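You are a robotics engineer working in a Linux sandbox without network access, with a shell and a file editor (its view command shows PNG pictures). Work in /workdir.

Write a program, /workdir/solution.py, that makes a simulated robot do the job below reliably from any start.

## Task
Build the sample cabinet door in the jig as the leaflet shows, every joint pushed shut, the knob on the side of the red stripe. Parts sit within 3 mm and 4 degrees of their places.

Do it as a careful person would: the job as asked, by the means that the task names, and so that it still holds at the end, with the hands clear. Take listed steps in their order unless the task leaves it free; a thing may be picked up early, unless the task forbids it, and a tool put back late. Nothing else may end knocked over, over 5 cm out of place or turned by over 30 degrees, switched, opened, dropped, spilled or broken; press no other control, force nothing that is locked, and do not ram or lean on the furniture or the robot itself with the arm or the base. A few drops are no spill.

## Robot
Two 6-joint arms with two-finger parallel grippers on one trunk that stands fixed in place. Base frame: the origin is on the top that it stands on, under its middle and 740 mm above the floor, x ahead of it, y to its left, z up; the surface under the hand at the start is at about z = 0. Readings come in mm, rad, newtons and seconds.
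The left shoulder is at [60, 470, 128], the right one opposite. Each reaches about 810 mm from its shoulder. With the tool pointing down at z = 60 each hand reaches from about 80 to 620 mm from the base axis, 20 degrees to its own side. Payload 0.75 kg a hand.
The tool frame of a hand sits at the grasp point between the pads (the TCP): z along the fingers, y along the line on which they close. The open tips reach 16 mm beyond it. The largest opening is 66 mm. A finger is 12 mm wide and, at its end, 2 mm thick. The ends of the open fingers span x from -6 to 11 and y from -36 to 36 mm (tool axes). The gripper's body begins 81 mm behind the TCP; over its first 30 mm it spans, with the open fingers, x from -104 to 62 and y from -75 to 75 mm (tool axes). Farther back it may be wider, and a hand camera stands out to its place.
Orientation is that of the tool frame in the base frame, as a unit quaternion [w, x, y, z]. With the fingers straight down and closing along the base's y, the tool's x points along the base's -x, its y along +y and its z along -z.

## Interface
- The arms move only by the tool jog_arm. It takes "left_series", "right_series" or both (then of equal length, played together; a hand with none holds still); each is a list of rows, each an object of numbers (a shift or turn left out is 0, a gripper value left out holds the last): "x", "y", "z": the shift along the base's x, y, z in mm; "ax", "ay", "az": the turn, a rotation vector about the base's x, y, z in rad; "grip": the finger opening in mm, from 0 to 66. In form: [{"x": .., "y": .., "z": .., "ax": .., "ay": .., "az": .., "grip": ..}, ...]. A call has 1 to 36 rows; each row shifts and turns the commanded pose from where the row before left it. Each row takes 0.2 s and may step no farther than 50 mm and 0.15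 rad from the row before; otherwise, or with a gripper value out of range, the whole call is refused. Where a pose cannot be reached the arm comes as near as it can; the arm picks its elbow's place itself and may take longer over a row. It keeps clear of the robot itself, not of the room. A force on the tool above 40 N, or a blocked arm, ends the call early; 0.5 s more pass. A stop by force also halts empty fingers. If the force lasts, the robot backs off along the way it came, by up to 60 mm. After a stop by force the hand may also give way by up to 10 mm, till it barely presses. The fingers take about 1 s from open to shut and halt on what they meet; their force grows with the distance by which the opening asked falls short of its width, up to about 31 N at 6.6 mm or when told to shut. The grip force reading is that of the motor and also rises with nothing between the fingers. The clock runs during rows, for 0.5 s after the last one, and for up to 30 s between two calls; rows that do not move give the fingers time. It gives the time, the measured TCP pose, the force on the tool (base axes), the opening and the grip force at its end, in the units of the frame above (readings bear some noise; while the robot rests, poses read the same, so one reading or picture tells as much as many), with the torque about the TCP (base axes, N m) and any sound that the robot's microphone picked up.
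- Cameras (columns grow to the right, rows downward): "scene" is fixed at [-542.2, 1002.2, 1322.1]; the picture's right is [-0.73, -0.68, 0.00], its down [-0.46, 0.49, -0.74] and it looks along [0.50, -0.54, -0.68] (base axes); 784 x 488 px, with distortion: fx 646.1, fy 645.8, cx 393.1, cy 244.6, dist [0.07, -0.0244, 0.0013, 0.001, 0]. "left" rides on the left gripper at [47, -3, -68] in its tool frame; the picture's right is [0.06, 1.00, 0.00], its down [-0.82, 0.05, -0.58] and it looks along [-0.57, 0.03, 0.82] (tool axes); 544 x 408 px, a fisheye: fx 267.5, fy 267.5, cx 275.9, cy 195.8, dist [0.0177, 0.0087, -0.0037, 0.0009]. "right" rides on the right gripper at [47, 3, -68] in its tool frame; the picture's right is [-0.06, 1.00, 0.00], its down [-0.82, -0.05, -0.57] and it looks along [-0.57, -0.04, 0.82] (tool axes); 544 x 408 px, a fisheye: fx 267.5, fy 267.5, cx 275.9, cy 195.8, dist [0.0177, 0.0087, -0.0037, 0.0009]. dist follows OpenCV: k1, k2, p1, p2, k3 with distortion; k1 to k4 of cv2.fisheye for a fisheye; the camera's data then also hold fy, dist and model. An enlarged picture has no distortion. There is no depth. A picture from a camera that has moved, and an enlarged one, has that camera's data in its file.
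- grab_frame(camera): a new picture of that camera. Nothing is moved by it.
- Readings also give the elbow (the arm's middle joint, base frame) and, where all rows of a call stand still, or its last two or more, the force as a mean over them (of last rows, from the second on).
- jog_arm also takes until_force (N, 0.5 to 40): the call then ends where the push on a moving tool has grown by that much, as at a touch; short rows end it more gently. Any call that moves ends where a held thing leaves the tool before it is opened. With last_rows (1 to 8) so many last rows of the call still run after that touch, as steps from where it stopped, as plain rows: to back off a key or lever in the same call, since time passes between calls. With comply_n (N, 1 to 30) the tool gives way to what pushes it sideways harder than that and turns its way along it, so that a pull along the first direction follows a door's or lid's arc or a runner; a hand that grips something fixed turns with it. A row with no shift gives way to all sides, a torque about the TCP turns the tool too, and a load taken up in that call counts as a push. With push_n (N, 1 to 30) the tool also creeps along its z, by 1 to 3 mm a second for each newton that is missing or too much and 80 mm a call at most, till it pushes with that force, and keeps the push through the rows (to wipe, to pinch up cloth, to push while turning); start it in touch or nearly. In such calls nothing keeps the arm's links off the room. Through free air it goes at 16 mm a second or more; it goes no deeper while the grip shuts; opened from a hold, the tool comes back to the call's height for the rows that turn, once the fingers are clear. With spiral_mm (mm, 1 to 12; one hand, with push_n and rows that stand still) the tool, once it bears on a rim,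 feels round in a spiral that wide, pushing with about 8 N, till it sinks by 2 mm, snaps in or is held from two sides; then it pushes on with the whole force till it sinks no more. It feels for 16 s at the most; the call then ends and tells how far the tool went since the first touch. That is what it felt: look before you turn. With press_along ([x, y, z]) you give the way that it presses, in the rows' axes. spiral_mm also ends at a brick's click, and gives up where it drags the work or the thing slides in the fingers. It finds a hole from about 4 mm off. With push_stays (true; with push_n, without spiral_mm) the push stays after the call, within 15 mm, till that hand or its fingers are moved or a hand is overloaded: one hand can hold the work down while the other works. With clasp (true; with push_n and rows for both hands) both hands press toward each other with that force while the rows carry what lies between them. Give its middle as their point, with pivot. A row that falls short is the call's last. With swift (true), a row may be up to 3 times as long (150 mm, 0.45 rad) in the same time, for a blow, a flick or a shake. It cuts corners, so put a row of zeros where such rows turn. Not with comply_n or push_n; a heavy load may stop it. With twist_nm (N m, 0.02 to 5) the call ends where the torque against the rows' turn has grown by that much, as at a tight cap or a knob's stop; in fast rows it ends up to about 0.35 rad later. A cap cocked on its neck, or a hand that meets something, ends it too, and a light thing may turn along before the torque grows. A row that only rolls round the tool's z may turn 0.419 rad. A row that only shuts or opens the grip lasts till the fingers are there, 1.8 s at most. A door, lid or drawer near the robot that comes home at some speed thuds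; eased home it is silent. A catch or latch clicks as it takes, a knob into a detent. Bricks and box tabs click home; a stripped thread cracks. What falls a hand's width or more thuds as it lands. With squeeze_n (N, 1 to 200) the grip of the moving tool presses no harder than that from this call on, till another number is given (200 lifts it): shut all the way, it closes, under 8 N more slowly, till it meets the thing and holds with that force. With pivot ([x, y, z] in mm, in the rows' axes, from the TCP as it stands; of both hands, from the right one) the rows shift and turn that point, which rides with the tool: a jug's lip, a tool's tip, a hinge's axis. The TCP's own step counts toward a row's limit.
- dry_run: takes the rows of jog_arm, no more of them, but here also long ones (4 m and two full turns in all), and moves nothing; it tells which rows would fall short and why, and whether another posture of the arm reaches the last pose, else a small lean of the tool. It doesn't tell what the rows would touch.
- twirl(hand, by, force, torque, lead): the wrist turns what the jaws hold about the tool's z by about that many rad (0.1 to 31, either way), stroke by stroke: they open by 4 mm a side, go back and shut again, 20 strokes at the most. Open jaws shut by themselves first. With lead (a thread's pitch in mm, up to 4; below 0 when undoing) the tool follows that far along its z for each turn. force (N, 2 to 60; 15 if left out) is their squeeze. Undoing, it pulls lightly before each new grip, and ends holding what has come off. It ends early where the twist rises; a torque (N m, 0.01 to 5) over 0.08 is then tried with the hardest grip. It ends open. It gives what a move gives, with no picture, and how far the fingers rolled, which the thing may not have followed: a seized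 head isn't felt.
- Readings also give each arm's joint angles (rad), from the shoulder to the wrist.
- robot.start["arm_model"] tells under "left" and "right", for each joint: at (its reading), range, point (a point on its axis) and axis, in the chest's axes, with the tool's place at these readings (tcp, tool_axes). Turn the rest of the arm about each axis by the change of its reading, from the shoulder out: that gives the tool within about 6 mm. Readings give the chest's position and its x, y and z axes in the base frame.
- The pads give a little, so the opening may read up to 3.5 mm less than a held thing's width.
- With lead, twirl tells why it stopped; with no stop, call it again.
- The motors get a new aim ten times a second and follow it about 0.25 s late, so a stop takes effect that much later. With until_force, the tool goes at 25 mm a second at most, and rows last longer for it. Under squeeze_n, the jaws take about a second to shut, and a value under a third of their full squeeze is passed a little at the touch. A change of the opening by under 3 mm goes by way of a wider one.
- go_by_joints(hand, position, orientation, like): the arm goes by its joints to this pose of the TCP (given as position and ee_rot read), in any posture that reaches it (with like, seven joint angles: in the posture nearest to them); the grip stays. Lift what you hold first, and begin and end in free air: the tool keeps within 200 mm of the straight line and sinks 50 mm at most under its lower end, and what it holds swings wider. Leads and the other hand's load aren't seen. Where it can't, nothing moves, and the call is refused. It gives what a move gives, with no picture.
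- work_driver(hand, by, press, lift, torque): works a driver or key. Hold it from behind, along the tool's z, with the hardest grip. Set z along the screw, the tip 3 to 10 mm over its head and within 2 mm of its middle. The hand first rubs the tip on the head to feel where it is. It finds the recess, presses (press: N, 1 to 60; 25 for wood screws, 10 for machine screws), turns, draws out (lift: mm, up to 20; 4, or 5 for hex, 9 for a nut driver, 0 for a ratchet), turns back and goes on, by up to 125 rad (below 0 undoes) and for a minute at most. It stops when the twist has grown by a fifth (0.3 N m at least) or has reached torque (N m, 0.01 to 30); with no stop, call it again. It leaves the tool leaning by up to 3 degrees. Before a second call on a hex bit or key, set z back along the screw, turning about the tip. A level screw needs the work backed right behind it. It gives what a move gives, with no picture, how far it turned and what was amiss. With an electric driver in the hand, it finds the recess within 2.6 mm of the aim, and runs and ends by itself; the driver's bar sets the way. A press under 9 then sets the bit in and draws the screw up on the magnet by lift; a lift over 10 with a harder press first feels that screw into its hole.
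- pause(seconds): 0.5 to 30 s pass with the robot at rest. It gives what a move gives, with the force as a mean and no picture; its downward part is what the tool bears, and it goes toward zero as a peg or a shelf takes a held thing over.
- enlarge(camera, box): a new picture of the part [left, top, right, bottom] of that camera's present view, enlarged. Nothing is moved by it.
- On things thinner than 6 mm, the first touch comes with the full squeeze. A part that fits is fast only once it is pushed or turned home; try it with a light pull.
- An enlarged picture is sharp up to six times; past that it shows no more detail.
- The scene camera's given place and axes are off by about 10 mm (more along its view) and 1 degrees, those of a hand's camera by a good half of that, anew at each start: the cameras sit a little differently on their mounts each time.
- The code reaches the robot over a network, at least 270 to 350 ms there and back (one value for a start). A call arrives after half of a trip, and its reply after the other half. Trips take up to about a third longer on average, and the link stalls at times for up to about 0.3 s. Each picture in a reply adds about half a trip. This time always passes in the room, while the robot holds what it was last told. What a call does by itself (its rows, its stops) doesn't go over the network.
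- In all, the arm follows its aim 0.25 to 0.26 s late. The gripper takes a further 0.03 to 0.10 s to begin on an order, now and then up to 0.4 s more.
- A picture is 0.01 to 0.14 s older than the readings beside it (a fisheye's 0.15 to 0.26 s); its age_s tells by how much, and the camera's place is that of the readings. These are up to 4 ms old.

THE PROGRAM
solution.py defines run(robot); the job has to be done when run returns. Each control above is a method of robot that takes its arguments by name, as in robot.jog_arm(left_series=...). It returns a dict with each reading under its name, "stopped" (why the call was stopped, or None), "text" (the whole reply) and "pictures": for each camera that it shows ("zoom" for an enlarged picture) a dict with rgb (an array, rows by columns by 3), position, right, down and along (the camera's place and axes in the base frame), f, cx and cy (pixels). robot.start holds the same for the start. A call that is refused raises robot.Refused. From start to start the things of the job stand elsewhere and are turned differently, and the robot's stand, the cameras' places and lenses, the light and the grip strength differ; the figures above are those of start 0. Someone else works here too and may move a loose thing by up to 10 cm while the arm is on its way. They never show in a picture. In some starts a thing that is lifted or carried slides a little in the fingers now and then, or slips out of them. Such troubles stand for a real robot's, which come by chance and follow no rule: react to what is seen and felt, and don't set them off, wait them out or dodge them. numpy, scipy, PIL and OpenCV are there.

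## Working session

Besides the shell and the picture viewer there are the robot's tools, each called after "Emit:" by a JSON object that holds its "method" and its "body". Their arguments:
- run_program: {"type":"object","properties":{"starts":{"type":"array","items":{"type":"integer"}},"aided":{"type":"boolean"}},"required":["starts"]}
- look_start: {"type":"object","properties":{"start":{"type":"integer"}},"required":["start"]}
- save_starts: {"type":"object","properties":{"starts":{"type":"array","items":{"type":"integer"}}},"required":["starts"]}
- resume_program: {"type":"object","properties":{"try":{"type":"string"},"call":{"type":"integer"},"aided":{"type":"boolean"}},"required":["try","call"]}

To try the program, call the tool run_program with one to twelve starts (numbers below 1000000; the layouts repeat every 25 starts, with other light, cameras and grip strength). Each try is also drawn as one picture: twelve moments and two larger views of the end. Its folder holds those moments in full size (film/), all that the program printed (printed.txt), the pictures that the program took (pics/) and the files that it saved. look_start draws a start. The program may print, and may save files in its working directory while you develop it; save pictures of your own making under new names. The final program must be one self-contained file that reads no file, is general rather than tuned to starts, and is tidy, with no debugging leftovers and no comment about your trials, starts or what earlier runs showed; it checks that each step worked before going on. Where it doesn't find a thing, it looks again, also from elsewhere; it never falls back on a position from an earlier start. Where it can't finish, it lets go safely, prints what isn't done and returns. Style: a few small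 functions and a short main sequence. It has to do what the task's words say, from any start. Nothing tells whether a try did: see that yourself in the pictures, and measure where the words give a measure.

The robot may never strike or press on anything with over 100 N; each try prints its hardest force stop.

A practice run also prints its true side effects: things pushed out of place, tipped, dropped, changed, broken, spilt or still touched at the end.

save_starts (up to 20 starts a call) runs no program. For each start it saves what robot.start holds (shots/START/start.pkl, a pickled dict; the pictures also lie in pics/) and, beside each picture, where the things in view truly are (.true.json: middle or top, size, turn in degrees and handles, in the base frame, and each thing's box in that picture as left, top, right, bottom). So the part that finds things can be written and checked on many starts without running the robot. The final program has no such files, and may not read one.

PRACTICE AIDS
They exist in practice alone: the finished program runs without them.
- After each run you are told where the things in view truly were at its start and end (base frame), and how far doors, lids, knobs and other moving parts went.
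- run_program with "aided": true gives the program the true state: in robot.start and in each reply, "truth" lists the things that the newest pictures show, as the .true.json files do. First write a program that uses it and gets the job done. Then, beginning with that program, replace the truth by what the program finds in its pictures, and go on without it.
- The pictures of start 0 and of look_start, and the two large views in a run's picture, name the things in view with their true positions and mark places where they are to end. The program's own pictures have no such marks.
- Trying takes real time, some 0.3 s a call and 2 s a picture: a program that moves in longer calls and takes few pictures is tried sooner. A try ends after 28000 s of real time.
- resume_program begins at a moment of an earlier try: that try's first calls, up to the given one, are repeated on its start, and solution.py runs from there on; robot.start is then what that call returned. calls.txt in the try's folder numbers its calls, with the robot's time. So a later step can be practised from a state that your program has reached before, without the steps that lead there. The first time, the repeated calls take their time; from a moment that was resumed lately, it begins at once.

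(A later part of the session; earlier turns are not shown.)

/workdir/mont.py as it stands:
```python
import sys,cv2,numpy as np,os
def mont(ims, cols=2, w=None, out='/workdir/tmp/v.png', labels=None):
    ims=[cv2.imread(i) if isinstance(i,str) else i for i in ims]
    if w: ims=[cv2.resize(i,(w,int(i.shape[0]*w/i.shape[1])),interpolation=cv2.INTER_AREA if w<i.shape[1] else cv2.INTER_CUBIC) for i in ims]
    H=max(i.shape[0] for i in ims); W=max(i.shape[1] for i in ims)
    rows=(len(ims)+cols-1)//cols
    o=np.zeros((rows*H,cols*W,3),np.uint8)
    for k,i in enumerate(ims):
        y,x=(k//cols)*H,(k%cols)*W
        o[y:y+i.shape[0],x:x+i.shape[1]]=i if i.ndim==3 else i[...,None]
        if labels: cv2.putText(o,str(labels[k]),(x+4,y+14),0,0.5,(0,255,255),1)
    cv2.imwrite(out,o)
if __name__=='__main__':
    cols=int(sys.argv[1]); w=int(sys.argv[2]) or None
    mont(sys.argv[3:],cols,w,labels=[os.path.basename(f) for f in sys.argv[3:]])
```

```bash
cd /workdir && cat src/h_cell.py src/i_survey.py src/j_plan.py
```

```text
# ---------------------------------------------------------------- moving and looking

HOME = {"left": np.array([-0.3, -0.6, 1.7, 0, 1.5, 0]), "right": np.array([0.3, -0.6, 1.7, 0, 1.5, 0])}
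ABOVE_FINGERS = turn(X, -0.36)


def bearing(azimuth, elevation):
    return (turn(Z, azimuth) @ turn(Y, -elevation))[..., :3, X]


def lens_pixels(lens, local):
    """Where points in a hand camera's axes lie in its whole picture."""
    aside = norm(local[..., :2], axis=-1, keepdims=True) + 1e-9
    return [lens["cx"], lens["cy"]] + lens["f"] * np.arctan2(aside, local[..., 2:]) * local[..., :2] / aside


def blocked(balls, eye, points):
    """Whether a ball lies between the eye and each point."""
    ways, middles = points - eye, balls[:, :3] - eye
    shares = np.clip(ways @ middles.T / (ways * ways).sum(1, keepdims=True), 0, 1)
    return (norm(shares[..., None] * ways[:, None] - middles, axis=2) < balls[:, 3]).any(1)


class Cell:
    """The two arms, and what is known to stand on the table."""

    def __init__(self, robot):
        self.robot = robot
        self.arms = left, right = [Arm(robot, side) for side in SIDES]
        left.other, right.other = right, left
        self.unseen = Body("unseen", UNSEEN, shift(y=800))
        self.bodies = []                # all things known
        self.door, self.loose = [], []  # the jig and the parts in it, and the other parts

    def supposing(self, bodies):
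        """The same cell with these things on the table instead."""
        cell = copy.copy(self)
        cell.bodies = bodies
        return cell

    def free(self):
        return [arm for arm in self.arms if not arm.load]

    def gaps(self, arm, q, opening=None, ignored=(), alone=False):
        """Least gap between an arm, with its load, and all else, for each row of joint angles."""
        planes = np.vstack([b.planes for b in [ROOM, self.unseen] + self.bodies
                            if b is not arm.load and b not in ignored])
        other, gaps = STAND_BALLS[:1] if alone else arm.other.balls(), []
        for some in np.array_split(q, 1 + len(q) // 60):
            balls, own = arm.balls(some, opening), np.inf
            if arm.load and arm.load not in ignored:
                load = arm.load_balls(some)
                balls, own = np.concatenate([balls, load], 1), gap_to_balls(load, arm.links(some))
            gaps.append(np.minimum.reduce(np.broadcast_arrays(
                own, gap_to_solids(balls, planes), gap_to_balls(balls, other),
                gap_to_balls(balls[:, len(UPPER_ARM_BALLS):], STAND_BALLS))))
        return np.concatenate(gaps)

    def exits(self, arm, q):
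        """Joint angles from which q is reached from above or along the fingers."""
        T = arm.tool(q)
        exits = arm.solve(np.array([shift(z=up) @ T @ shift(z=-back) for up in (0, 50, 110) for back in (0, 50)]))
        return exits[(joint_margin(exits) > -0.05) | (np.arange(len(exits)) == 0)]

    def route(self, arm, goal):
        """Waypoints of a free way to joint angles `goal`, or None."""
        ends = np.array([arm.q, goal])
        (at_start, at_goal), exits = self.gaps(arm, ends), [self.exits(arm, q) for q in ends]
        for stray in np.linspace(0, 1, 400):
            out, back = (options[RANDOM.integers(len(options)) * (stray > 0)] for options in exits)
            vias = [out, back] + stray * RANDOM.normal([0, -0.6, 0, 0, 0, 0], 0.8, (2, 6))
            way = [arm.q, out, *np.clip(vias, JOINT_LOW, JOINT_HIGH)[:2 * (stray > 0.06)], back, goal]
            path = np.vstack([np.linspace(a, b, 2 + int(abs(b - a).max() / 0.04)) for a, b in zip(way, way[1:])])
            need = np.minimum(32 - 12 * stray, np.minimum(at_start - 2 + 40 * abs(path - arm.q).max(1),
                                                          at_goal - 2 + 40 * abs(path - goal).max(1)))
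            if all((self.gaps(arm, path[k::4]) > need[k::4]).all() for k in (1, 3, 0, 2)):
                return [b for a, b in zip(way, way[1:]) if abs(b - a).max() > 1e-3]
        return None

    def go(self, arm, goal, way=None):
        """Take an arm to joint angles, round whatever is in the way."""
        way = way or self.route(arm, goal)
        if way is None:
            raise Failed("no free way for the %s arm" % arm.side)
        if way:
            arm.sweep(way)

    def home(self, arm):
        if abs(arm.q - HOME[arm.side]).max() > 0.1:
            self.go(arm, HOME[arm.side])

    def picture(self, arm, box):
        return View(arm, self.robot.enlarge(camera=arm.side, box=[int(b) for b in box])["pictures"]["zoom"])

    def snap(self, arm, points, rim=14):
        """A picture, from where the arm stands, enlarged to these points."""
        size = np.array(arm.lens["rgb"].shape[1::-1])
        pixels = np.clip(lens_pixels(arm.lens, carry(inv(arm.tool() @ arm.eye), points)), 0, size)
        side = np.clip(np.ptp(pixels, axis=0).max() + 2 * rim, 96, size.min()) // 1
        corner = np.clip((pixels.min(0) + pixels.max(0) - side) / 2, 0, size - side) // 1
        return self.picture(arm, np.r_[corner, corner + side])

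    def viewpoints(self, arm, points, way, distance, roll=None):
        """Joint angles from which the arm's camera sees the points, best first, and their costs.

        `way` is the direction, from the points, in which the camera had best stand.
        """
        azimuth, elevation, reach = grid(np.arange(0, 2 * PI, PI / 12), np.radians([12, 24, 36, 48, 60, 72, 84]),
                                         distance * np.array([0.8, 1, 1.3]))
        places = shift(*points.mean(0)) @ turn(Z, azimuth) @ turn(Y, PI / 2 - elevation) @ shift(z=reach)
        solids = np.vstack([b.planes for b in [ROOM] + self.bodies])
        others = np.vstack([arm.other.balls(), STAND_BALLS])
        covered = np.array([hidden(solids, eye, points) | blocked(others, eye, points) for eye in places[:, :3, 3]])
        cameras = places[:, None] @ turn(X, PI) @ turn(Z, np.arange(0, 2 * PI, PI / 8)) @ ABOVE_FINGERS
        q = arm.solve(cameras @ inv(arm.eye))
        place, spin = np.nonzero(joint_margin(q) > 0.05)
        q, local = q[place, spin], carry(inv(cameras[place, spin]), points)
        column, row = np.moveaxis(lens_pixels(arm.lens, local), -1, 0)
        missed = covered[place] | (row < 8) | (row > 400) | (abs(column - 272) > np.where(row < 150, 200, row / 3))
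        cost = (np.arccos(np.clip(bearing(azimuth, elevation) @ unit(way), -1, 1)) + abs(reach / distance - 1))[place]
        cost += 3 * missed.mean(1) + (0.04 * abs(q - arm.q).sum(1) if roll is None else 0.2 * abs(q[:, 5] - roll))
        for some in np.array_split(np.argsort(cost), 1 + len(cost) // 100):
            for k in some[self.gaps(arm, q[some]) > 28]:
                yield q[k], cost[k]

    def face(self, arms, points, way, distance, roll=None):
        """Bring the camera of the best suited of these arms to see the points. Returns that arm."""
        offers = [(cost, q, arm) for arm in arms
                  for q, cost in itertools.islice(self.viewpoints(arm, points, way, distance, roll), 4)]
        for _, q, arm in sorted(offers, key=lambda offer: offer[0]):
            way = self.route(arm, q)
            if way is not None:
                self.go(arm, q, way)
                return arm
        raise Failed("no place to look from")

    def look(self, points, way, distance):
        """A picture of the points, by a free hand."""
        return self.snap(self.face(self.free(), points, way, distance), points)


# ---------------------------------------------------------------- getting to know the table

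# Where each camera looks first: x, y, azimuth and elevation in degrees, distance, roll of the wrist.
SURVEY = {
    "left": [(310, 40, 100, 60, 420, 1.5), (310, 60, 160, 60, 380, -1.3), (310, 60, 50, 60, 380, 0),
             (450, 200, 150, 70, 400, 2.5), (450, 480, 170, 70, 400, 0), (220, 560, 0, 80, 380, -2.5),
             (100, 230, 30, 75, 380, -1), (130, 50, 60, 70, 400, 0.5)],
    "right": [(310, 20, -100, 60, 420, -1.5), (310, 0, -150, 60, 380, 1.3), (310, 0, -60, 60, 380, 0),
              (430, -150, -150, 70, 400, -2.5), (330, -330, 180, 70, 400, 0), (330, -300, 90, 72, 420, -1),
              (280, -370, -60, 72, 400, 1), (150, -150, -45, 70, 400, 2.5)]}
WIDE, FINGER_BOX = (95, 0, 455, 360), (130, 40, 420, 330)
FLIPS = [np.eye(4), turn(Z, PI), turn(X, PI), turn(Y, PI)]
STOCK = {STILE: ("stile", 2), RAIL: ("rail", 3), PANEL: ("panel", 2)}
REAL = 0.47     # least agreement of a body that is really there


def find_eye(cell, arm):
    """Measure how the camera sits behind the fingers."""
    views, pairs = [], []
    for opening in (20, OPEN):
        arm.grip(opening)
        views.append(cell.picture(arm, FINGER_BOX))
        views[-1].pose, views[-1].free = arm.eye, views[-1].bare
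        pairs += [(views[-1], Body("finger", f.shape, inv(arm.tool()) @ f.pose)) for f in arm.fingers()]
    if agreement(fit(pairs, [Slack(views, arm.eye, [7, 7, 15], 0.008)], attempts=24)) > REAL:
        arm.eye = views[0].pose


def survey(cell):
    """Wide pictures of the whole table from both hands."""
    views = []
    for arm in cell.arms:
        cell.home(arm)
    for arm in cell.arms:
        for x, y, azimuth, elevation, distance, roll in SURVEY[arm.side]:
            cell.face([arm], np.array([[x, y, 20.0]]), bearing(*np.radians([azimuth, elevation])), distance, roll)
            if arm.eye is arm.mount:
                find_eye(cell, arm)
            views.append(cell.picture(arm, WIDE))
        cell.home(arm)
    return views


def search(cell, name, shape, views, near=(310, 100), radius=800, guesses=()):
    """Find one more body in the views, adding looks from elsewhere till it shows clearly."""
    for attempt in range(6):
        body, share = find(shape, views, cell.bodies, near, radius * (1 + attempt))
        for pose in guesses:
            if all(norm((pose - known.pose)[:3, 3]) > 15 for known in cell.bodies):
                again = Body(name, shape, pose)
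                again_share = refit(again, views, cell.bodies, 3, 0.03)
                if again_share > share:
                    body, share = again, again_share
        note("   search", name, round(share, 2), body.pose[:3, 3].round())
        if share > REAL:
            body.name = name
            cell.bodies.append(body)
            return body
        spot = body.pose[:3, 3] if attempt % 2 == 0 else [*near + RANDOM.normal(0, radius / 4, 2), 20]
        for azimuth in RANDOM.uniform(0, PI) + np.array([0, 2.2]):
            views.append(cell.picture(cell.face(cell.free(), np.array([spot]), bearing(azimuth, 1.2), 340), WIDE))
    raise Failed("a %s is not to be seen" % name)


def find_parts(cell, views, kinds):
    """Find anew the parts of these kinds that are not in the door."""
    old = [part for part in cell.loose if KINDS[part.shape] in kinds]
    cell.bodies, cell.loose = ([body for body in bodies if body not in old] for bodies in (cell.bodies, cell.loose))
    for kind in kinds:
        name, count = STOCK[kind]
        guesses = [part.pose for part in old if KINDS[part.shape] is kind]
        for _ in range(count - sum(KINDS[part.shape] is kind for part in cell.door[1:])):
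            cell.loose.append(search(cell, name, kind, views, guesses=guesses))


def side_look(cell, body, points, side, rise):
    """A close picture of some points of a body, from a side given in its axes."""
    way = body.pose[:3, :3] @ side
    view = cell.look(carry(body.pose, points), unit(way + rise * UP), 220)
    share = agreement(fit([(view, body)], [Slack([view], body.pose, 2, 0.008)], cell.bodies))
    note("   side", body.name, round(share, 2))
    return view


def face_stripe(cell, jig, views):
    """Turn the jig's frame so that the red stripe is on its -y side."""
    for side in (1, -1, 1, -1):
        if abs(redness(jig, 1, views, cell.bodies) - redness(jig, -1, views, cell.bodies)) > 0.25:
            break
        views = views + [side_look(cell, jig, box(90, [26 * side], [26]), [0, side, 0], RANDOM.uniform(0.8, 1.6))]
    jig.pose = jig.pose @ FLIPS[int(redness(jig, 1, views, cell.bodies) > redness(jig, -1, views, cell.bodies))]


def groove_signs(cell, part, axis, views=()):
    """How clearly a part's two narrow faces, on the + and the - side of an axis, show a groove."""
    sides, signs = np.eye(3)[axis] * [[1], [-1]], []
    for side in sides:
        if part.pose[Z, :3] @ side > -0.7 and (not views or part.pose[Z, :3] @ side < 0.7):
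            views = [*views, side_look(cell, part, 20 * side + box(60, 9.5, 60) * (1 - abs(side)), side, 0.8)]
        signs.append(grooved(part, side, 140 if axis == Z else 50, views, cell.bodies))
    return np.array(signs)


def stile_signs(cell, stile):
    """For each way in which a stile's frame may be flipped: the signs of a knob, and of a groove on top."""
    views = [side_look(cell, stile, box((105 * end, 150 * end), 30, 20), [end, 0, 0], 6) for end in (1, -1)]
    flipped = [Body("stile", STILE, stile.pose @ flip) for flip in FLIPS]
    others = [body for body in cell.bodies if body is not stile]
    knobs = [0.4 if body.pose[Z, Y] > 0.7 else knobbed(body, views, others) for body in flipped]
    return knobs, np.repeat(np.minimum(groove_signs(cell, stile, Z, views), 2 * GROOVE_STEP), 2)


def name_parts(cell):
    """Tell which stile and which rail is which, and turn their frames as their grooves and the knob lie."""
    seated = [part.shape for part in cell.door]
    stiles, rails = ([part for part in cell.loose if part.shape is kind] for kind in (STILE, RAIL))
    signs = [stile_signs(cell, stile) for stile in stiles]
    note("stiles", np.round(signs, 2).tolist())
    for k, (stile, (knobs, grooves)) in enumerate(zip(stiles, signs)):
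        if KNOB_STILE not in seated and k == np.argmax([max(knobs) for knobs, _ in signs]):
            stile.name, stile.shape, flip = "knob stile", KNOB_STILE, np.argmax(knobs - grooves)
        else:
            stile.name, stile.shape, flip = "plain stile", PLAIN_STILE, np.argmax(grooves)
        stile.pose = stile.pose @ FLIPS[flip]
    signs = [groove_signs(cell, rail, X) for rail in rails]
    note("rails", np.round(signs, 2).tolist())
    for k, (rail, grooves) in enumerate(zip(rails, signs)):
        middle = MIDDLE_RAIL not in seated and k == np.argmax(np.min(signs, 1))
        rail.name, rail.shape = ("middle rail", MIDDLE_RAIL) if middle else ("end rail", END_RAIL)
        rail.pose = rail.pose @ FLIPS[np.argmax(grooves)]


def explore(cell):
    """Calibrate the arms and find everything on the table."""
    cell.bodies, cell.loose = [], []
    views = survey(cell)
    cell.bodies.append(find_leaflet(calibrate(cell.arms, views), views))
    jig = search(cell, "jig", JIG, views)
    cell.door = [jig]
    find_parts(cell, views, [STILE, RAIL])
    x, y = jig.pose[:2, 3]
    search(cell, "rail holder", RAIL_HOLDER, views, (x, y + 290), 160)
    holder = search(cell, "panel holder", FULL_HOLDER, views, (x, y - 290), 220)
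    polish(cell.arms, views, cell.bodies[1:])
    holder.shape, panels = PANEL_HOLDER, [Body("panel", PANEL, holder.pose @ shift(0, y, 71.5)) for y in SLOTS]
    cell.bodies, cell.loose = cell.bodies + panels, cell.loose + panels
    cell.unseen.pose = shift(y=y - 470)
    face_stripe(cell, jig, views)
    name_parts(cell)


def take_stock(cell):
    """See which parts still stand in the door, and find the others anew."""
    views = survey(cell)
    for part in cell.door[1:]:
        seen = Body(part.name, part.shape, part.pose)
        others = [body for body in cell.bodies if body is not part]
        share = refit(seen, views, others, 1.5, 0.01)
        note("   stands", part.name, round(share, 2), norm(seen.corners - part.corners, axis=1).max().round(1))
        if share < 0.35:
            cell.door.remove(part)
            cell.loose.append(part)
    find_parts(cell, views, list(STOCK))
    name_parts(cell)


# ---------------------------------------------------------------- choosing grips

# A place for a part: its pose there, and the heights above that at which others first meet it, and guide it.
Joint = namedtuple("Joint", "pose entry guide")
SPARE = 10                  # how much wider than a part the fingers open round it
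NEAR, FAR = 10, 55          # distances of the fingertips from a part at which the hand looks at it
LIFT, HOVER = 70, 20
NEVER = 1000.0
ACROSS = {X: turn(Z, PI / 2), Y: np.eye(4), Z: turn(X, PI / 2)}
# For each kind of part: its axis along which the fingers close, the width, and the spots to grip.
GRIPS = {
    STILE: [(Y, 19, box([-50, -25, 0, 25, 50], [0], [-9, 9])), (Z, 40, box([-40, 0, 40], [0], [0]))],
    RAIL: [(Y, 19, box([0], [0], [-46, -15, 15, 46])), (X, 40, box([0], [0], [-50, -25, 0, 25, 50])),
           (X, 24, box([0], [0], 70))],
    PANEL: [(Y, 6, box([-30, 0, 30], [0], [-48, 0, 48]))]}


@functools.cache
def catalogue(shape):
    """The tool's poses in a part, and the widths, of all grips that leave the part room in the hand."""
    poses, widths = [], []
    for axis, width, spots in GRIPS[KINDS[shape]]:
        spot, angle, roll = grid(range(len(spots)), np.arange(0, 2 * PI, PI / 12), (0, PI))
        G = shift(*spots[spot].T) @ ACROSS[axis] @ turn(Y, angle) @ turn(Z, roll) @ shift(*-CONTACT)
        G = G[gap_to_solids(carry_balls(G, hand_balls(width + SPARE)), shape.planes) > 3.5]
        poses, widths = poses + list(G), widths + [width] * len(G)
    return np.array(poses), np.array(widths)


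def backed(shape, grasps, gap):
    """Grips drawn back along the fingers till their tips are this far from the part."""
    depths = np.arange(0, 120, 2.0)
    inside = distance(shape.planes, carry(grasps, [4.6, 0, 16] - depths[:, None] * UP)) < 3.5
    return grasps @ shift(z=-gap - (inside * depths).max(-1))


def lever(grasps):
    """Where grips touch a part, seen from its middle."""
    return carry(grasps, CONTACT[None])[..., 0, :]


@functools.cache
def meeting_poses(count):
    """Poses in the air between the arms in which a part might change hands."""
    poses = shift(*RANDOM.uniform([200, -110, 280], [400, 110, 430], (count, 3)).T)
    poses[:, :3, :3] = Rotation.from_quat(RANDOM.normal(size=(count, 4))).as_matrix()
    return poses


def exchange_costs(side, held, offered):
    """Cost of passing a part from each grip `held` on this side to each grip `offered` to the other hand."""
    reach, hands = [], []
    for hand, (grasps, widths) in zip(sorted(SIDES, key=lambda s: s != side), (held, offered)):
        reach.append(np.float32([joint_margin(inverse(hand, meeting_poses(700) @ G)) > 0.25 for G in grasps]))
        hands.append(np.float32([carry_balls(G, hand_balls(w + SPARE)) for G, w in zip(grasps, widths)]))
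    gaps = np.array([gap_to_balls(hands[1], balls) for balls in hands[0]])
    chances = reach[0] @ reach[1].T
    costs = 2 + np.maximum(0, 20 - gaps) / 8 + 3 / (chances + 1) + norm(lever(offered[0]), axis=1) / 100
    return np.where((gaps > 7) & (chances > 1), costs, NEVER)


@functools.cache
def exchange_table(shape):
    return exchange_costs("left", catalogue(shape), catalogue(shape))


def visit_costs(cell, arm, part, pose, lift, grasps, widths):
    """Cost of having the hand at each grip of a part at this pose, coming or going with or without it."""
    T = pose @ grasps
    q = arm.solve(np.array([T, T @ shift(z=-25), pose @ backed(part.shape, grasps, FAR), shift(z=lift) @ T]))
    margin, costs = joint_margin(q).min(0), np.full(len(T), NEVER)
    for width in set(widths):
        k = np.flatnonzero((margin > 0.04) & (widths == width) & (T[:, Z, Z] < -0.45))
        if len(k):
            openings = (width + SPARE, width + SPARE, OPEN, width)
            gap = np.min([cell.gaps(arm, a[k], opening, [part], True) + slack
                          for a, opening, slack in zip(q, openings, (0, -2, -12, -12))], 0)
            costs[k] = np.where(gap > 0.5, 3 / (np.maximum(gap, 0) + 1) + 0.06 / margin[k], NEVER)
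    return costs


def pick_costs(cell, arm, part, pose):
    """Cost of lifting a part from this pose with each grip."""
    grasps, widths = catalogue(part.shape)
    upright = -(pose @ grasps)[:, Z, Z]
    sideways = norm(np.cross(lever(grasps), pose[Z, :3]), axis=1)
    return visit_costs(cell, arm, part, pose, LIFT, grasps, widths) + 2 * (1 - upright) + sideways / 50


def place_costs(cell, arm, part, joint, grasps, widths):
    """Cost of putting a part into its joint with each grip."""
    upright = -(joint.pose @ grasps)[:, Z, Z]
    sideways = norm(np.cross(lever(grasps), joint.pose[Z, :3]), axis=1)
    return (visit_costs(cell, arm, part, joint.pose, joint.entry + 2 * HOVER, grasps, widths)
            + 6 * (1 - upright) + sideways / 12)


def costs_to_go(cell, part, joints):
    """For each arm and grip, the least cost of getting the part into one of the joints from there."""
    left, right = cell.arms
    final = {arm: np.min([place_costs(cell, arm, part, joint, *catalogue(part.shape)) for joint in joints], 0)
             for arm in cell.arms}
    table, costs = {left: exchange_table(part.shape), right: exchange_table(part.shape).T}, final
    for _ in range(2):
        costs = {arm: np.minimum(final[arm], (table[arm] + costs[arm.other]).min(1)) for arm in cell.arms}
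    return costs


def best_pick(cell, part, joints):
    """The cost, the arm and the grip's number of the easiest way to get a part into one of the joints."""
    togo = costs_to_go(cell, part, joints)
    costs = np.array([pick_costs(cell, arm, part, part.pose) + togo[arm] for arm in cell.arms])
    side, k = np.unravel_index(costs.argmin(), costs.shape)
    return costs.min(), cell.arms[side], k


def liftable(cell, part, pose):
    return any(pick_costs(cell, arm, part, pose).min() < NEVER for arm in cell.arms)


def meeting(cell, giver, grasp):
    """The best pose of the giver's part for the other hand to take it with this grip, or None."""
    taker, poses = giver.other, meeting_poses(6000)
    q = np.array([arm.solve(poses @ G) for arm, grip in ((giver, giver.grasp), (taker, grasp))
                  for G in (grip, backed(giver.load.shape, grip, FAR))])
    ease = np.minimum(joint_margin(q).min(0), 0.4)
    travel = abs(q[0] - giver.q).sum(1) + abs(q[3] - taker.q).sum(1)
    for k in np.argsort(0.02 * travel - ease)[:min(60, (ease > 0.1).sum())]:
        gaps = [cell.gaps(giver, q[:2, k]).min(), cell.gaps(taker, q[2:, k], OPEN, [giver.load], True).min(),
                gap_to_balls(giver.links(q[:2, k]), taker.balls(q[2:, k])).min(),
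                gap_to_balls(giver.balls(q[:2, k]), taker.links(q[2:, k])).min(),
                gap_to_balls(taker.links(q[2:, k]), giver.load_balls(q[0, k])).min()]
        if min(gaps) > 25:
            return poses[k]
    return None
```

```bash
cd /workdir && cat src/k_skills.py src/l_main.py dev/harn.py dev/p8.py
```

```text
# ---------------------------------------------------------------- gripping and carrying

def note(*words):
    print(*words)


IN_HAND = np.array([1, 0, 1, 0, 1, 0])     # the ways in which a part can slide and turn between the pads


def in_hand(arm, part, mm, rad):
    """The slack of a part between the fingers."""
    return Slack([part], arm.tool() @ shift(*CONTACT), 0.7 + mm * IN_HAND[:3], 0.012 + rad * IN_HAND[3:])


def sight(cell, arm, part, mm, rad):
    """Measure a part with this arm's camera."""
    before, view = part.pose, cell.snap(arm, part.corners, 25)
    for scale in (1, 3):
        part.pose = before
        share = refit(part, [view], cell.bodies, mm * scale, rad * scale, 3 * scale)
        note("  sight", part.name, round(share, 2), rel(before, part))
        if share > REAL:
            if arm.other.load is part:
                arm.other.hold(part)
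            return
    part.pose = before
    raise Failed("the %s is not where it was" % part.name)


def close_on(cell, arm, part, grasp, width):
    """Approach a part, steering by the hand's camera, and grip it."""
    cell.go(arm, arm.solve(part.pose @ backed(part.shape, grasp, FAR)))
    sight(cell, arm, part, 3, 0.03)
    arm.reach(part.pose @ backed(part.shape, grasp, NEAR))
    sight(cell, arm, part, 1.5, 0.015)
    arm.width = width
    arm.grip(width + SPARE)
    arm.reach(part.pose @ backed(part.shape, grasp, NEAR))
    if arm.glide(part.pose @ grasp, (part.pose @ grasp)[:3, Z]) > 4:
        raise Failed("the fingers were held back at the %s" % part.name)
    arm.ease()
    miss = step_between(np.eye(4), inv(part.pose @ grasp) @ arm.tool())
    arm.grip(0)
    note("  grip", arm.side, width, arm.opening, miss.round(2), lever(grasp).round(), grasp[:3, Z].round(2))
    if not width - 4 < arm.opening < width + 1.5:
        raise Failed("the fingers did not meet the %s" % part.name)
    part.pose = arm.tool() @ inv(grasp @ to_pose(miss * IN_HAND))
    before = part.pose
    found = fit([(cell.snap(arm, part.corners, 25), part)], [in_hand(arm, part, 1, 0.01)], cell.bodies, 3)
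    note("  held", round(agreement(found), 2), rel(before, part))
    part.pose = before
    arm.hold(part)


def let_go(arm, spare=SPARE):
    """Open the hand and draw it back."""
    part, arm.load = arm.load, None
    arm.grip(arm.width + spare)
    arm.slide(arm.tool() @ inv(arm.grasp) @ backed(part.shape, arm.grasp, FAR), 10)
    arm.grip(OPEN)


def pick(cell, part, joints):
    """Lift a part with the hand and grip that lead most easily to one of the joints."""
    cost, arm, k = best_pick(cell, part, joints)
    if cost >= NEVER:
        raise Failed("there is no room to grip the %s" % part.name)
    cell.home(arm.other)
    close_on(cell, arm, part, *[a[k] for a in catalogue(part.shape)])
    arm.slide(shift(z=LIFT) @ arm.tool(), 8)
    return arm


def hand_over(cell, giver, costs):
    """Pass the part to the other hand, with the grip that costs least."""
    part, taker = giver.load, giver.other
    grasps, widths = catalogue(part.shape)
    cell.home(taker)
    for k in np.argsort(costs)[:min(20, (costs < NEVER).sum())]:
        pose = meeting(cell, giver, grasps[k])
        if pose is not None:
            cell.go(giver, giver.solve(pose @ giver.grasp))
            close_on(cell, taker, part, grasps[k], widths[k])
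            let_go(giver)
            cell.home(giver)
            return taker
    raise Failed("the %s cannot change hands" % part.name)


def bring(cell, part, joints):
    """Bring the part over one of the joints, in a hand that can put it in. Returns that arm and joint."""
    arm = next((arm for arm in cell.arms if arm.load is part), None) or pick(cell, part, joints)
    togo = costs_to_go(cell, part, joints)
    for _ in range(4):
        held = arm.grasp[None], np.array([arm.width])
        costs = [place_costs(cell, arm, part, joint, *held)[0] for joint in joints]
        passing = exchange_costs(arm.side, held, catalogue(part.shape))[0] + togo[arm.other]
        if min(costs) < min(NEVER, passing.min() + 0.5):
            joint = joints[np.argmin(costs)]
            cell.home(arm.other)
            cell.go(arm, arm.solve(shift(z=joint.entry + 2 * HOVER) @ joint.pose @ arm.grasp))
            return arm, joint
        arm = hand_over(cell, arm, passing)
    raise Failed("no grip suits the %s" % part.name)


# ---------------------------------------------------------------- closing joints

def door_views(cell, observer, points):
    """Pictures of these points and of the whole door from two sides, as a list for each side."""
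    whole, groups = np.vstack([body.corners for body in cell.door] + [points]), []
    ways = bearing(SIDES[observer.side] * np.array([1.05, 2.6]), 0.4)
    for way in sorted(ways, key=lambda way: -way @ (observer.tool()[:3, 3] - points.mean(0))):
        cell.face([observer], points, way, 250)
        groups.append([cell.snap(observer, points), cell.snap(observer, whole)])
    return groups


def measure(cell, observer, part, joint):
    """Measure a part at its joint against the door. Returns how far it was from where it was thought to be."""
    holder, points = observer.other, np.vstack([part.corners, part.corners - 45 * UP])
    points = points[points[:, Z] < points[:, Z].min() + 170]
    groups, pivot = door_views(cell, observer, points), shift(*points.mean(0))
    slacks, views = [Slack(group, pivot, 1.5, 0.005) for group in groups], sum(groups, [])
    if holder.load is part:
        views.append(cell.snap(holder, points))
        slacks.append(Slack([views[-1], part], pivot, 2, 0.008))
    before = Body(part.name, part.shape, part.pose)
    for scale in (1, 3):
        part.pose = before.pose
        if holder.load is part:
            freedom = in_hand(holder, part, 2 * scale, 0.025 * scale)
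        else:
            freedom = Slack([part], part.pose, scale * np.array([1.5, 1, 2.5]), 0.015 * scale)
        found = fit(list(itertools.product(views, cell.door + [part])), slacks + [freedom], cell.bodies, 2 * scale)
        share = agreement([marks for marks in found if marks.body is part])
        note("  measure", round(share, 2), np.round([agreement([m for m in found if m.body is b]) for b in cell.door], 2), rel(before.pose, part), rel(joint.pose, part))
        if share > REAL - 0.1 * (scale > 1):
            if holder.load is part:
                holder.hold(part)
            return norm(part.corners - before.corners, axis=1).max()
    part.pose = before.pose
    raise Failed("the %s is not where it should be" % part.name)


def line_up(cell, arm, joint):
    """Hold the part over its joint, till measuring it changes little."""
    for _ in range(4):
        arm.reach(shift(z=joint.entry + HOVER) @ joint.pose @ arm.grasp)
        if measure(cell, arm.other, arm.load, joint) < 2.5:
            break


def tip_in(arm, joint):
    """Lay a stile into the jig: one end first, along to the end block, then the other end."""
    def tilted(x, z, tilt):
        return joint.pose @ shift(x + 150, 0, z - 20) @ turn(Y, tilt) @ shift(-150, 0, 20) @ arm.grasp

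    arm.reach(tilted(-5, 28, 0.04))
    arm.glide(tilted(-5, 7, 0.04), -UP, blind=12)
    poses = [tilted(-5, 7, 0.04), tilted(4, 7, 0.04), tilted(4, 1, 0), tilted(0, -6, 0)]
    path = arm.solve(np.vstack([poses[:1]] + [between(a, b, 6) for a, b in zip(poses, poses[1:])]))
    arm.drive(arm.leading(path[0], path[1:]))


def lower(arm, joint, offset):
    """Lower the part into its joint, set off a little in the joint's axes. Returns the height left."""
    part, pose = arm.load, joint.pose @ shift(*offset)
    if part.shape is PLAIN_STILE:
        tip_in(arm, joint)
    else:
        foot = part.shape.corners[:, Z].min() * joint.pose[Z, :3]
        arm.glide(shift(z=-6) @ pose @ arm.grasp, -UP, carry(inv(arm.grasp), foot), joint.guide + 9)
    note("  lowered", rel(joint.pose, part), force(arm))
    return (part.pose - joint.pose)[Z, 3]


def insert(cell, arm, joint):
    """Put the held part into its joint and push it home."""
    for offset in ((0, 0), (0, 0), (1.5, 0), (-1.5, 0), (0, 1.2), (0, -1.2)):
        line_up(cell, arm, joint)
        if lower(arm, joint, offset) < 5:
            arm.press(6 if arm.load.shape is PANEL else 15)
            arm.ease()
            note("  pressed", rel(joint.pose, arm.load), force(arm))
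            let_go(arm, 2 * SPARE)
            return
        arm.ease()
        arm.slide(shift(z=joint.entry + HOVER - (arm.load.pose - joint.pose)[Z, 3]) @ arm.tool(), 4)
    raise Failed("the %s does not go into its joint" % arm.load.name)


def fit_part(cell, part, joints):
    """Bring a part to one of the joints, close the joint and check it."""
    arm, joint = bring(cell, part, joints)
    checkpoint(part.name, cell, arm, joint)
    insert(cell, arm, joint)
    cell.home(arm)
    part.pose = joint.pose
    if measure(cell, arm.other, part, joint) > 5:
        raise Failed("the %s does not sit in its place" % part.name)
    part.pose = joint.pose
    cell.loose.remove(part)
    cell.door.append(part)


# ---------------------------------------------------------------- the leaflet's steps

# In the leaflet's order: a part, its pose in the jig, the flips that leave it the same, and its joint's heights.
Place = namedtuple("Place", "name shape pose flips heights")
PLACES = [
    Place("plain stile", PLAIN_STILE, shift(z=32), FLIPS[:2], (20, 20)),
    *[Place("end rail", END_RAIL, end @ shift(-130, 0, 112), FLIPS[::2], (16, 16)) for end in FLIPS[:2]],
    Place("middle rail", MIDDLE_RAIL, shift(z=112), FLIPS, (16, 16)),
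    *[Place("panel", PANEL, shift(x, 0, 112), FLIPS, (142.5, 126.5)) for x in (-65, 65)],
    Place("knob stile", KNOB_STILE, shift(z=192), FLIPS[:1], (16, 16))]


def open_places(cell):
    jig = cell.door[0]
    return [place for place in PLACES
            if all(norm((jig.pose @ place.pose - part.pose)[:3, 3]) > 10 for part in cell.door)]


def ghosts(cell, places):
    """Stand-ins for the parts that will fill these places."""
    return [Body(place.name, place.shape, cell.door[0].pose @ place.pose) for place in places]


def when_needed(cell, part):
    """The cell as it will be when this part's turn has come at the latest, without the other loose parts."""
    places = open_places(cell)
    turn_number = max(k for k, place in enumerate(places) if place.shape is part.shape)
    return cell.supposing([b for b in cell.bodies if b not in cell.loose] + ghosts(cell, places[:turn_number]))


def in_the_way(cell, part):
    """Whether a loose part lies where the door will stand, or will be shut in by it."""
    door = np.vstack([body.planes for body in ghosts(cell, open_places(cell))])
    balls = carry_balls(part.pose, part.shape.balls)
    return gap_to_solids(balls, door) < 5 or not liftable(when_needed(cell, part), part, part.pose)


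def free_spots(cell, part):
    """The nearest places on the table where a part can lie clear of everything."""
    rests = np.array([rest.pose @ flip for rest in RESTS[KINDS[part.shape]] for flip in FLIPS])
    rests = rests[carry(rests, part.shape.corners)[..., Z].min(1) > -0.1]
    rest = rests[np.argmax(rests[:, Z, :3] @ part.pose[Z, :3] - rests[:, Z, 3] / 80)]
    x, y, yaw = grid(np.arange(100, 560, 35), np.arange(-350, 540, 35), np.arange(0, 2 * PI, PI / 4))
    poses = shift(x, y) @ turn(Z, yaw) @ rest
    others = np.vstack([b.planes for b in cell.bodies + [cell.unseen] + ghosts(cell, PLACES) if b is not part])
    later, spots = when_needed(cell, part), []
    for pose in poses[np.argsort(norm((poses - part.pose)[:, :3, 3], axis=1) + RANDOM.uniform(0, 80, len(poses)))]:
        balls = carry_balls(pose, part.shape.balls)
        if (abs(balls[:, X] - 330).max() < 280 and gap_to_balls(balls, STAND_BALLS) > 30
                and gap_to_solids(balls, others) > 35 and liftable(later, part, pose)):
            spots.append(Joint(pose, 20, 0))
            if len(spots) == 8:
                break
    if not spots:
        raise Failed("there is no room to put the %s down" % part.name)
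    return spots


def put_aside(cell, part):
    """Lay a part down at a free spot."""
    note("put aside", part.name)
    arm, spot = bring(cell, part, free_spots(cell, part))
    arm.reach(shift(z=HOVER) @ spot.pose @ arm.grasp)
    arm.glide(shift(z=-5) @ spot.pose @ arm.grasp, -UP, blind=10)
    arm.ease()
    let_go(arm)
    part.pose = spot.pose


def blocker(cell, parts):
    """A loose part that can be lifted, and that keeps one of these parts from being lifted."""
    for other, part in itertools.product(cell.loose, parts):
        without = cell.supposing([body for body in cell.bodies if body is not other])
        if other is not part and liftable(without, part, part.pose) and liftable(cell, other, other.pose):
            return other
    raise Failed("there is no room to grip the %s" % parts[0].name)


def advance(cell):
    """Do the next thing: clear the way, or put in the leaflet's next part."""
    places = open_places(cell)
    joints = [Joint(cell.door[0].pose @ place.pose @ flip, *place.heights)
              for place in places if place.shape is places[0].shape for flip in place.flips]
    parts = [part for part in cell.loose if part.shape is places[0].shape]
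    held = [arm.load for arm in cell.arms if arm.load]
    if held:
        return fit_part(cell, held[0], joints) if held[0] in parts else put_aside(cell, held[0])
    awkward = [part for part in cell.loose if in_the_way(cell, part)]
    urgent = [part for part in parts if part in awkward] if set(awkward) <= set(parts) else []
    wanted = urgent or [part for part in awkward if part not in parts] or parts
    movable = [part for part in wanted if liftable(cell, part, part.pose)]
    if not movable:
        return put_aside(cell, blocker(cell, wanted))
    if movable[0] not in parts:
        return put_aside(cell, movable[0])
    return fit_part(cell, min(movable, key=lambda part: best_pick(cell, part, joints)[0]), joints)


def withdraw(cell):
    """After a failed step, get both hands clear of things; a part that is held stays in one hand."""
    for arm in cell.arms:
        arm.ease()
        if arm.load and arm.other.load:
            let_go(arm)
        elif not arm.load and (arm.opening < OPEN - 5 or cell.gaps(arm, arm.q[None])[0] < 20):
            arm.grip(max(arm.opening, arm.width) + SPARE)
            arm.slide(arm.tool() @ shift(z=-70), 8)
            arm.grip(OPEN)
        elif arm.load and cell.gaps(arm, arm.q[None])[0] < 10:
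            arm.slide(shift(z=40) @ arm.tool(), 6)


def build(cell):
    """Work till the door is whole, looking things over again after each mishap."""
    todo, mishaps = [explore], 0
    while todo or open_places(cell):
        try:
            while todo:
                todo[0](cell)
                todo.pop(0)
            if open_places(cell):
                checkpoint("advance", cell)
                advance(cell)
        except Failed as trouble:
            mishaps += 1
            print("Trouble: %s." % trouble)
            if mishaps > 6:
                raise
            todo = [withdraw] + [step for step in todo if step is explore]
            if len(todo) == 1 and len(cell.free()) == 2:
                todo.append(take_stock)
    for arm in cell.arms:
        cell.home(arm)


import pickle, time, traceback, builtins, resource
cv2.setNumThreads(1)
np.set_printoptions(precision=2, suppress=True, linewidth=200)
LOG, FITS, VIEWS, OUT = [], [], {}, open('out.txt', 'w', buffering=1)
SHAPES = {v: k for k, v in list(globals().items()) if isinstance(v, Shape)}; SHAPES.update({f: 'FINGERS[%d]' % i for i, f in enumerate(FINGERS)})
def print(*a, **k): builtins.print('[%d]' % (len(LOG) - 1), *a, file=OUT)
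def strip(r): return dict(r, pictures={k: dict(p, rgb=None) for k, p in (r.get('pictures') or {}).items()})
class Rec:
    def __init__(s, robot): s.r = robot; s.start = robot.start; s.Refused = robot.Refused; LOG.append(('start', {}, strip(robot.start)))
    def __getattr__(s, n):
        def f(**k):
            out = getattr(s.r, n)(**k); LOG.append((n, k, strip(out)))
            if out.get('stopped'): print('STOP', out['stopped'])
            return out
        return f
_vi, _fit = View.__init__, fit
def vi(s, *a):
    _vi(s, *a); s.n = len(LOG) - 1; VIEWS[s.n] = dict(f=s.f, middle=s.middle, side=s.arm.side, free=cv2.imencode('.png', s.free)[1])
View.__init__ = vi
def fit(pairs, slacks, bodies=(), attempts=2):
    things = list(dict.fromkeys([t for p in pairs for t in p] + list(bodies))); ix = things.index; before = [t.pose for t in things]
    r = _fit(pairs, slacks, bodies, attempts)
    if len(pairs) < 14 or len(slacks) > 1 or len(LOG) > 90: FITS.append(dict(call=len(LOG) - 1, things=[t.n if isinstance(t, View) else (t.name, SHAPES[t.shape]) for t in things], before=before, after=[t.pose for t in things],
        pairs=[(ix(v), ix(b)) for v, b in pairs], slacks=[([ix(m) for m in s.members if m in things], s.pivot, s.sigma) for s in slacks], attempts=attempts, share=agreement(r)))
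    return r
def guarded(job, robot):
    try: job(Rec(robot))
    except Exception as e: print(traceback.format_exc()); builtins.print(repr(e)[:100])
    finally:
        print('END sim', [r['time_s'] for n, k, r in LOG if 'time_s' in r][-1], 'cpu', round(time.process_time()), 'MB', resource.getrusage(0).ru_maxrss // 1024, 'pics', len(VIEWS))
        pickle.dump(LOG, open('log.pkl', 'wb')); pickle.dump((VIEWS, FITS), open('fits.pkl', 'wb'))
class Pk(pickle.Pickler):
    def persistent_id(s, o):
        if isinstance(o, Shape): return ('shape', SHAPES[o])
        if isinstance(o, Rec): return ('robot', 0)
        if isinstance(o, type) and o.__name__ in globals() and o is globals()[o.__name__] and o.__module__ == __name__: return ('shape', o.__name__)
def checkpoint(tag, *state):
    with open('ck_%d.pkl' % (len(LOG) - 1 + CALL0[0]), 'wb') as f: Pk(f).dump(state)
    print('CK', tag, len(LOG) - 1 + CALL0[0])
CALL0 = [0]
def restore(robot, run, call):
    CALL0[0] = call
    class Up(pickle.Unpickler):
        def persistent_load(s, p): return robot if p[0] == 'robot' else eval(p[1])
    return Up(open('/workdir/runs/%s/ck_%d.pkl' % (run, call), 'rb')).load()
def rel(joint_pose, part):
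    return (step_between(np.eye(4), inv(joint_pose) @ part.pose) * [1, 1, 1, 57.3, 57.3, 57.3]).round(1)
def force(arm):
    r = next(l[2] for l in LOG[::-1] if arm.side + '_force' in l[2]); return np.round(r[arm.side + '_force'])
def run(robot): guarded(lambda r: build(Cell(r)), robot)
```

```bash
cd /workdir && cat dev/o.sh; cat dev/show.py; cat dev/lib.py | head -80; dev/o.sh 016_start103 480 700
```

```text
#!/bin/bash
# o.sh RUN from to : out.txt between calls
awk -v a=$2 -v b=$3 '{n=substr($1,2,length($1)-2)+0; if(n>=a&&n<=b) print}' /workdir/runs/$1/out.txt | grep -v "  reach" | sed 's/  */ /g; s/\[ /[/g' | cut -c1-170
# show.py RUN cols width call[r|b] ...   (r: raw, b: before)
exec(open('/workdir/dev/lib.py').read())
VS,FS,L=load_fits(sys.argv[1]); ims=[]; w=int(sys.argv[3])
for a in sys.argv[4:]:
    c=int(a.rstrip('rb')); Fs=[F for F in FS if F['call']==c]
    if not Fs: ims.append(label(cv2.imread(VS[c]['file']),a)); continue
    T,P,S,B=revive(VS,Fs[-1],'before' if a[-1]=='b' else 'after')
    for v in dict.fromkeys(v for v,b in P):
        ims.append(label(draw(v,[] if a[-1]=='r' else [b for u,b in P if u is v],w/544,B),f'{v.n} {v.side[0]}'))
mont(ims,int(sys.argv[2]),w)
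import pickle,time,sys,glob,json,os
sys.path.insert(0,'/workdir')
for f in sorted(glob.glob('/workdir/src/*.py')): exec(compile(open(f).read(),f,'exec'))
from mont import mont
np.set_printoptions(precision=2,suppress=True,linewidth=200)
def loadlog(run):
    d=glob.glob(f'/workdir/runs/{run}*')[0]; L=pickle.load(open(d+'/log.pkl','rb')); F=sorted(glob.glob(d+'/pics/*zoom.png'),key=lambda f:int(os.path.basename(f).split('_')[0])); i=0
    for n,k,r in L:
        if n=='enlarge' and i<len(F): r['pictures']['zoom']['file']=F[i]; i+=1
    return L
def rgb(p):
    if p['rgb'] is None: p['rgb']=np.ascontiguousarray(cv2.imread(p['file'])[:,:,::-1])
    return p
def draw(v,bodies,scale=2,occ=None):
    im=cv2.resize((v.rgb[:,:,::-1]*(0.75+0.25/255*v.free[...,None])).astype(np.uint8),None,fx=scale,fy=scale,interpolation=cv2.INTER_CUBIC)
    sol=np.vstack([b.planes for b in occ or bodies])
    for b in bodies:
        m=Marks(v,b,sol)
        for p,s in zip(m.pixels,m.spans):
            a,c=((p-s*.5+.5)*scale-.5)*16,((p+s*.5+.5)*scale-.5)*16
            cv2.line(im,a.astype(int),c.astype(int),(0,255,0),1,cv2.LINE_AA,4)
    return im
class Fake:
    def __init__(s,L): s.start=L[0][2]
def replay(L,arms):
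    """yields (arm, other arm, box, picture, truth) with readings set"""
    for n,k,r in L[1:]:
        if 'left_position' in r:
            for a in arms.values(): a.read(r)
        if n=='enlarge': yield arms[k['camera']],arms['left' if k['camera']=='right' else 'right'],k['box'],rgb(r['pictures']['zoom']),r.get('truth')
SURV=sorted(os.path.basename(d) for d in glob.glob('/workdir/runs/009*')+glob.glob('/workdir/runs/010*'))
def survey_views(run):
    L=loadlog(run); arms={h:Arm(Fake(L),h) for h in SIDES}; F={h:[] for h in SIDES}; arms['left'].other=arms['right']; arms['right'].other=arms['left']; V=[]; T={}
    for a,o,b,p,t in replay(L,arms):
        for x in t or []: T[(x['name'],round(x['centre'][0]/8),round(x['centre'][1]/8))]=x
        v=View(a,p)
        if b[0]==130:
            v.pose=a.eye; F[a.side]+=[(v,Body('f',f.shape,inv(a.tool())@f.pose)) for f in a.fingers()]
            if len(F[a.side])==4:
                a.eye=pickle.load(open(f'/workdir/tmp/eye_{run}.pkl','rb'))[a.side]
        else:
            v.wide=b[0]==95; V.append(v)
    return arms,V,list(T.values())
def truth_bodies(T):
    B=[]
    for x in T:
        n=x['name']; P=shift(*x['centre'])@turn(Z,np.radians(x['yaw']))
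        if n=='plain stile': B.append(Body(n,PLAIN_STILE,P))
        if n=='knob stile': B.append(Body(n,KNOB_STILE,P@shift(y=9.5)))
        if n.endswith('rail') and x['tilt']==90 and x['centre'][2]<12: P[2,3]=9.5; B.append(Body(n,RAIL,P@turn(X,PI/2)))
        if n=='rail holder': P[2,3]=0; B.append(Body(n,RAIL_HOLDER,P@turn(Z,PI/2)))
        if n=='panel holder': P[2,3]=0; B.append(Body(n,PANEL_HOLDER,P))
        if n=='door panel': B.append(Body(n,PANEL,P))
    return B
def calibrated(run):
    arms,V,T=survey_views(run); A=list(arms.values()); E,p=pickle.load(open(f'/workdir/tmp/cal_{run}.pkl','rb'))
    for a,e in zip(A,E): a.error=e
    for v in V: v.pose=v.arm.tool(v.q)@v.arm.eye
    return A,V,T,p
def nearest(T,b):
    c=[x for x in T if b.name.split()[-1] in x['name'].split()[-1] and (b.name in x['name'])]
    if not c: return None,999
    p=carry(b.pose,(b.shape.corners.min(0)+b.shape.corners.max(0))/2)
    x=min(c,key=lambda x:norm(p-x['centre'])); return x,norm(p-x['centre'])
def sketch(bodies,hl=None,extra=(),title=''):
    im=np.full((720,1200,3),255,np.uint8); f=lambda p:np.int32(np.c_[650-p[:,1],680-p[:,0]])
    for b in sorted(bodies,key=lambda b:b.corners[:,2].max()):
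        for s in b.shape.solids:
            h=cv2.convexHull(f(carry(b.pose,s))); cv2.fillConvexPoly(im,h,(150,150,255) if b is hl else (220,220,220)); cv2.polylines(im,[h],True,(0,0,0),1)
    for s in list(STAND_BALLS[[0,-1,-4]])+list(extra): cv2.circle(im,f(s[None])[0],int(s[3]),(255,0,0),1)
    cv2.putText(im,title,(10,40),0,1.2,(0,0,0),2)
    return im
def rundir(run): return sorted(glob.glob(f'/workdir/runs/{run}'))[-1]
def load_fits(run):
    d=rundir(run); VS,FS=pickle.load(open(d+'/fits.pkl','rb')); L=pickle.load(open(d+'/log.pkl','rb'))
    F=sorted(glob.glob(d+'/pics/*zoom.png'),key=lambda f:int(os.path.basename(f).split('_')[0])); N=[i for i,l in enumerate(L) if l[0]=='enlarge']
    for i,f in zip(N,F[len(F)-len(N):]):
        if i in VS: VS[i]['file']=f
    return VS,FS,L
def revive(VS,F,when='after'):
[481] lowered [1.2 0.5 -0.3 -0.1 0.8 -0.2] [6. 7. 18.]
[483] pressed [1. 0.6 -0.4 -0. 1. -0.2] [0. 0. -0.]
[494] measure 0.67 [0.58 0.67 0.68 0.64] [0.2 0.3 -0.4 -0. 0.1 0.4] [0.2 0.3 -0.4 -0. 0.1 0.4]
[494] CK advance 494
[498] sight panel 0.75 [-1.4 -0.8 0.1 -1.5 0.6 0.2]
[500] sight panel 0.76 [0.4 -0. -0.3 -0. 0.1 -0. ]
[514] grip right 6 5.0 [-0.32 0.04 -0.2 -0.01 0. -0.01] [0. 0. 48.] [0.26 0. -0.97]
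[515] held 0.7 [0.3 -0.1 -0.3 -0.4 -0.5 -0.3]
[517] CK panel 517
[526] measure 0.67 [0.62 0.64 0.63 0.62 0.57] [0.1 1.4 1.5 -0.3 -0.9 -0. ] [-1. 1.9 165.4 -0.5 -1. 0.2]
[534] measure 0.68 [0.57 0.59 0.63 0.62 0.6 ] [0.1 -0.2 0.7 0.4 -0. -0.1] [-0.4 0.9 165.3 0.1 -0.3 -0.2]
[577] lowered [-2.1 1.6 0.6 -0.3 -0.2 0.2] [7. 6. 17.]
[579] pressed [-2.4 3.7 0.7 -0.3 -0.3 0.2] [4. 5. -3.]
[591] measure 0.0 [0.62 0.52 0.35 0.39 0.37] [0. -0. 0. -0. -0. 0.] [0. -0. 0. -0. -0. 0.]
[591] measure 0.63 [0.62 0.58 0.38 0.4 0.38] [1.6 -3.6 7.3 -2.3 -1.9 -2. ] [1.6 -3.6 7.3 -2.3 -1.9 -2. ]
[591] Trouble: the panel does not sit in its place.
[634] stands plain stile 0.57 2.3
[634] stands end rail 0.59 1.3
[634] stands end rail 0.66 1.1
[634] stands middle rail 0.6 1.4
[634] search stile 0.68 [176. 4. 20.]
[634] search panel 0.66 [186. -250. 70.]
[634] search panel 0.58 [315. -84. 112.]
[636] side stile 0.72
[638] side stile 0.73
[638] stiles [[[1.11, 0.02, 0.07, 0.02], [0.01, 0.01, 0.33, 0.33]]]
[638] rails []
[638] CK advance 638
[641] sight panel 0.73 [-1.2 0.2 -1. 0.1 0.2 0.6]
[644] sight panel 0.7 [-0.5 -0.1 -0.1 0. 0.3 0.1]
[657] grip right 6 5.0 [0.12 0.57 0.99 -0.01 0. -0. ] [0. 0. 48.] [0.26 0. -0.97]
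[658] held 0.67 [-1.1 0.1 -0.4 -0.1 0.9 -0.3]
[660] CK panel 660
[670] measure 0.71 [0.6 0.71 0.15 0.6 0.21] [-1.1 2. 2.5 -0.2 1.5 0. ] [-1. 3.5 166.6 -0.4 1.2 0. ]
[680] measure 0.67 [0.54 0.67 0.14 0.61 0.24] [0.3 0.1 -1.6 -0.2 0.1 0.1] [-0.2 -0.6 164. -0.4 0.1 0. ]
```

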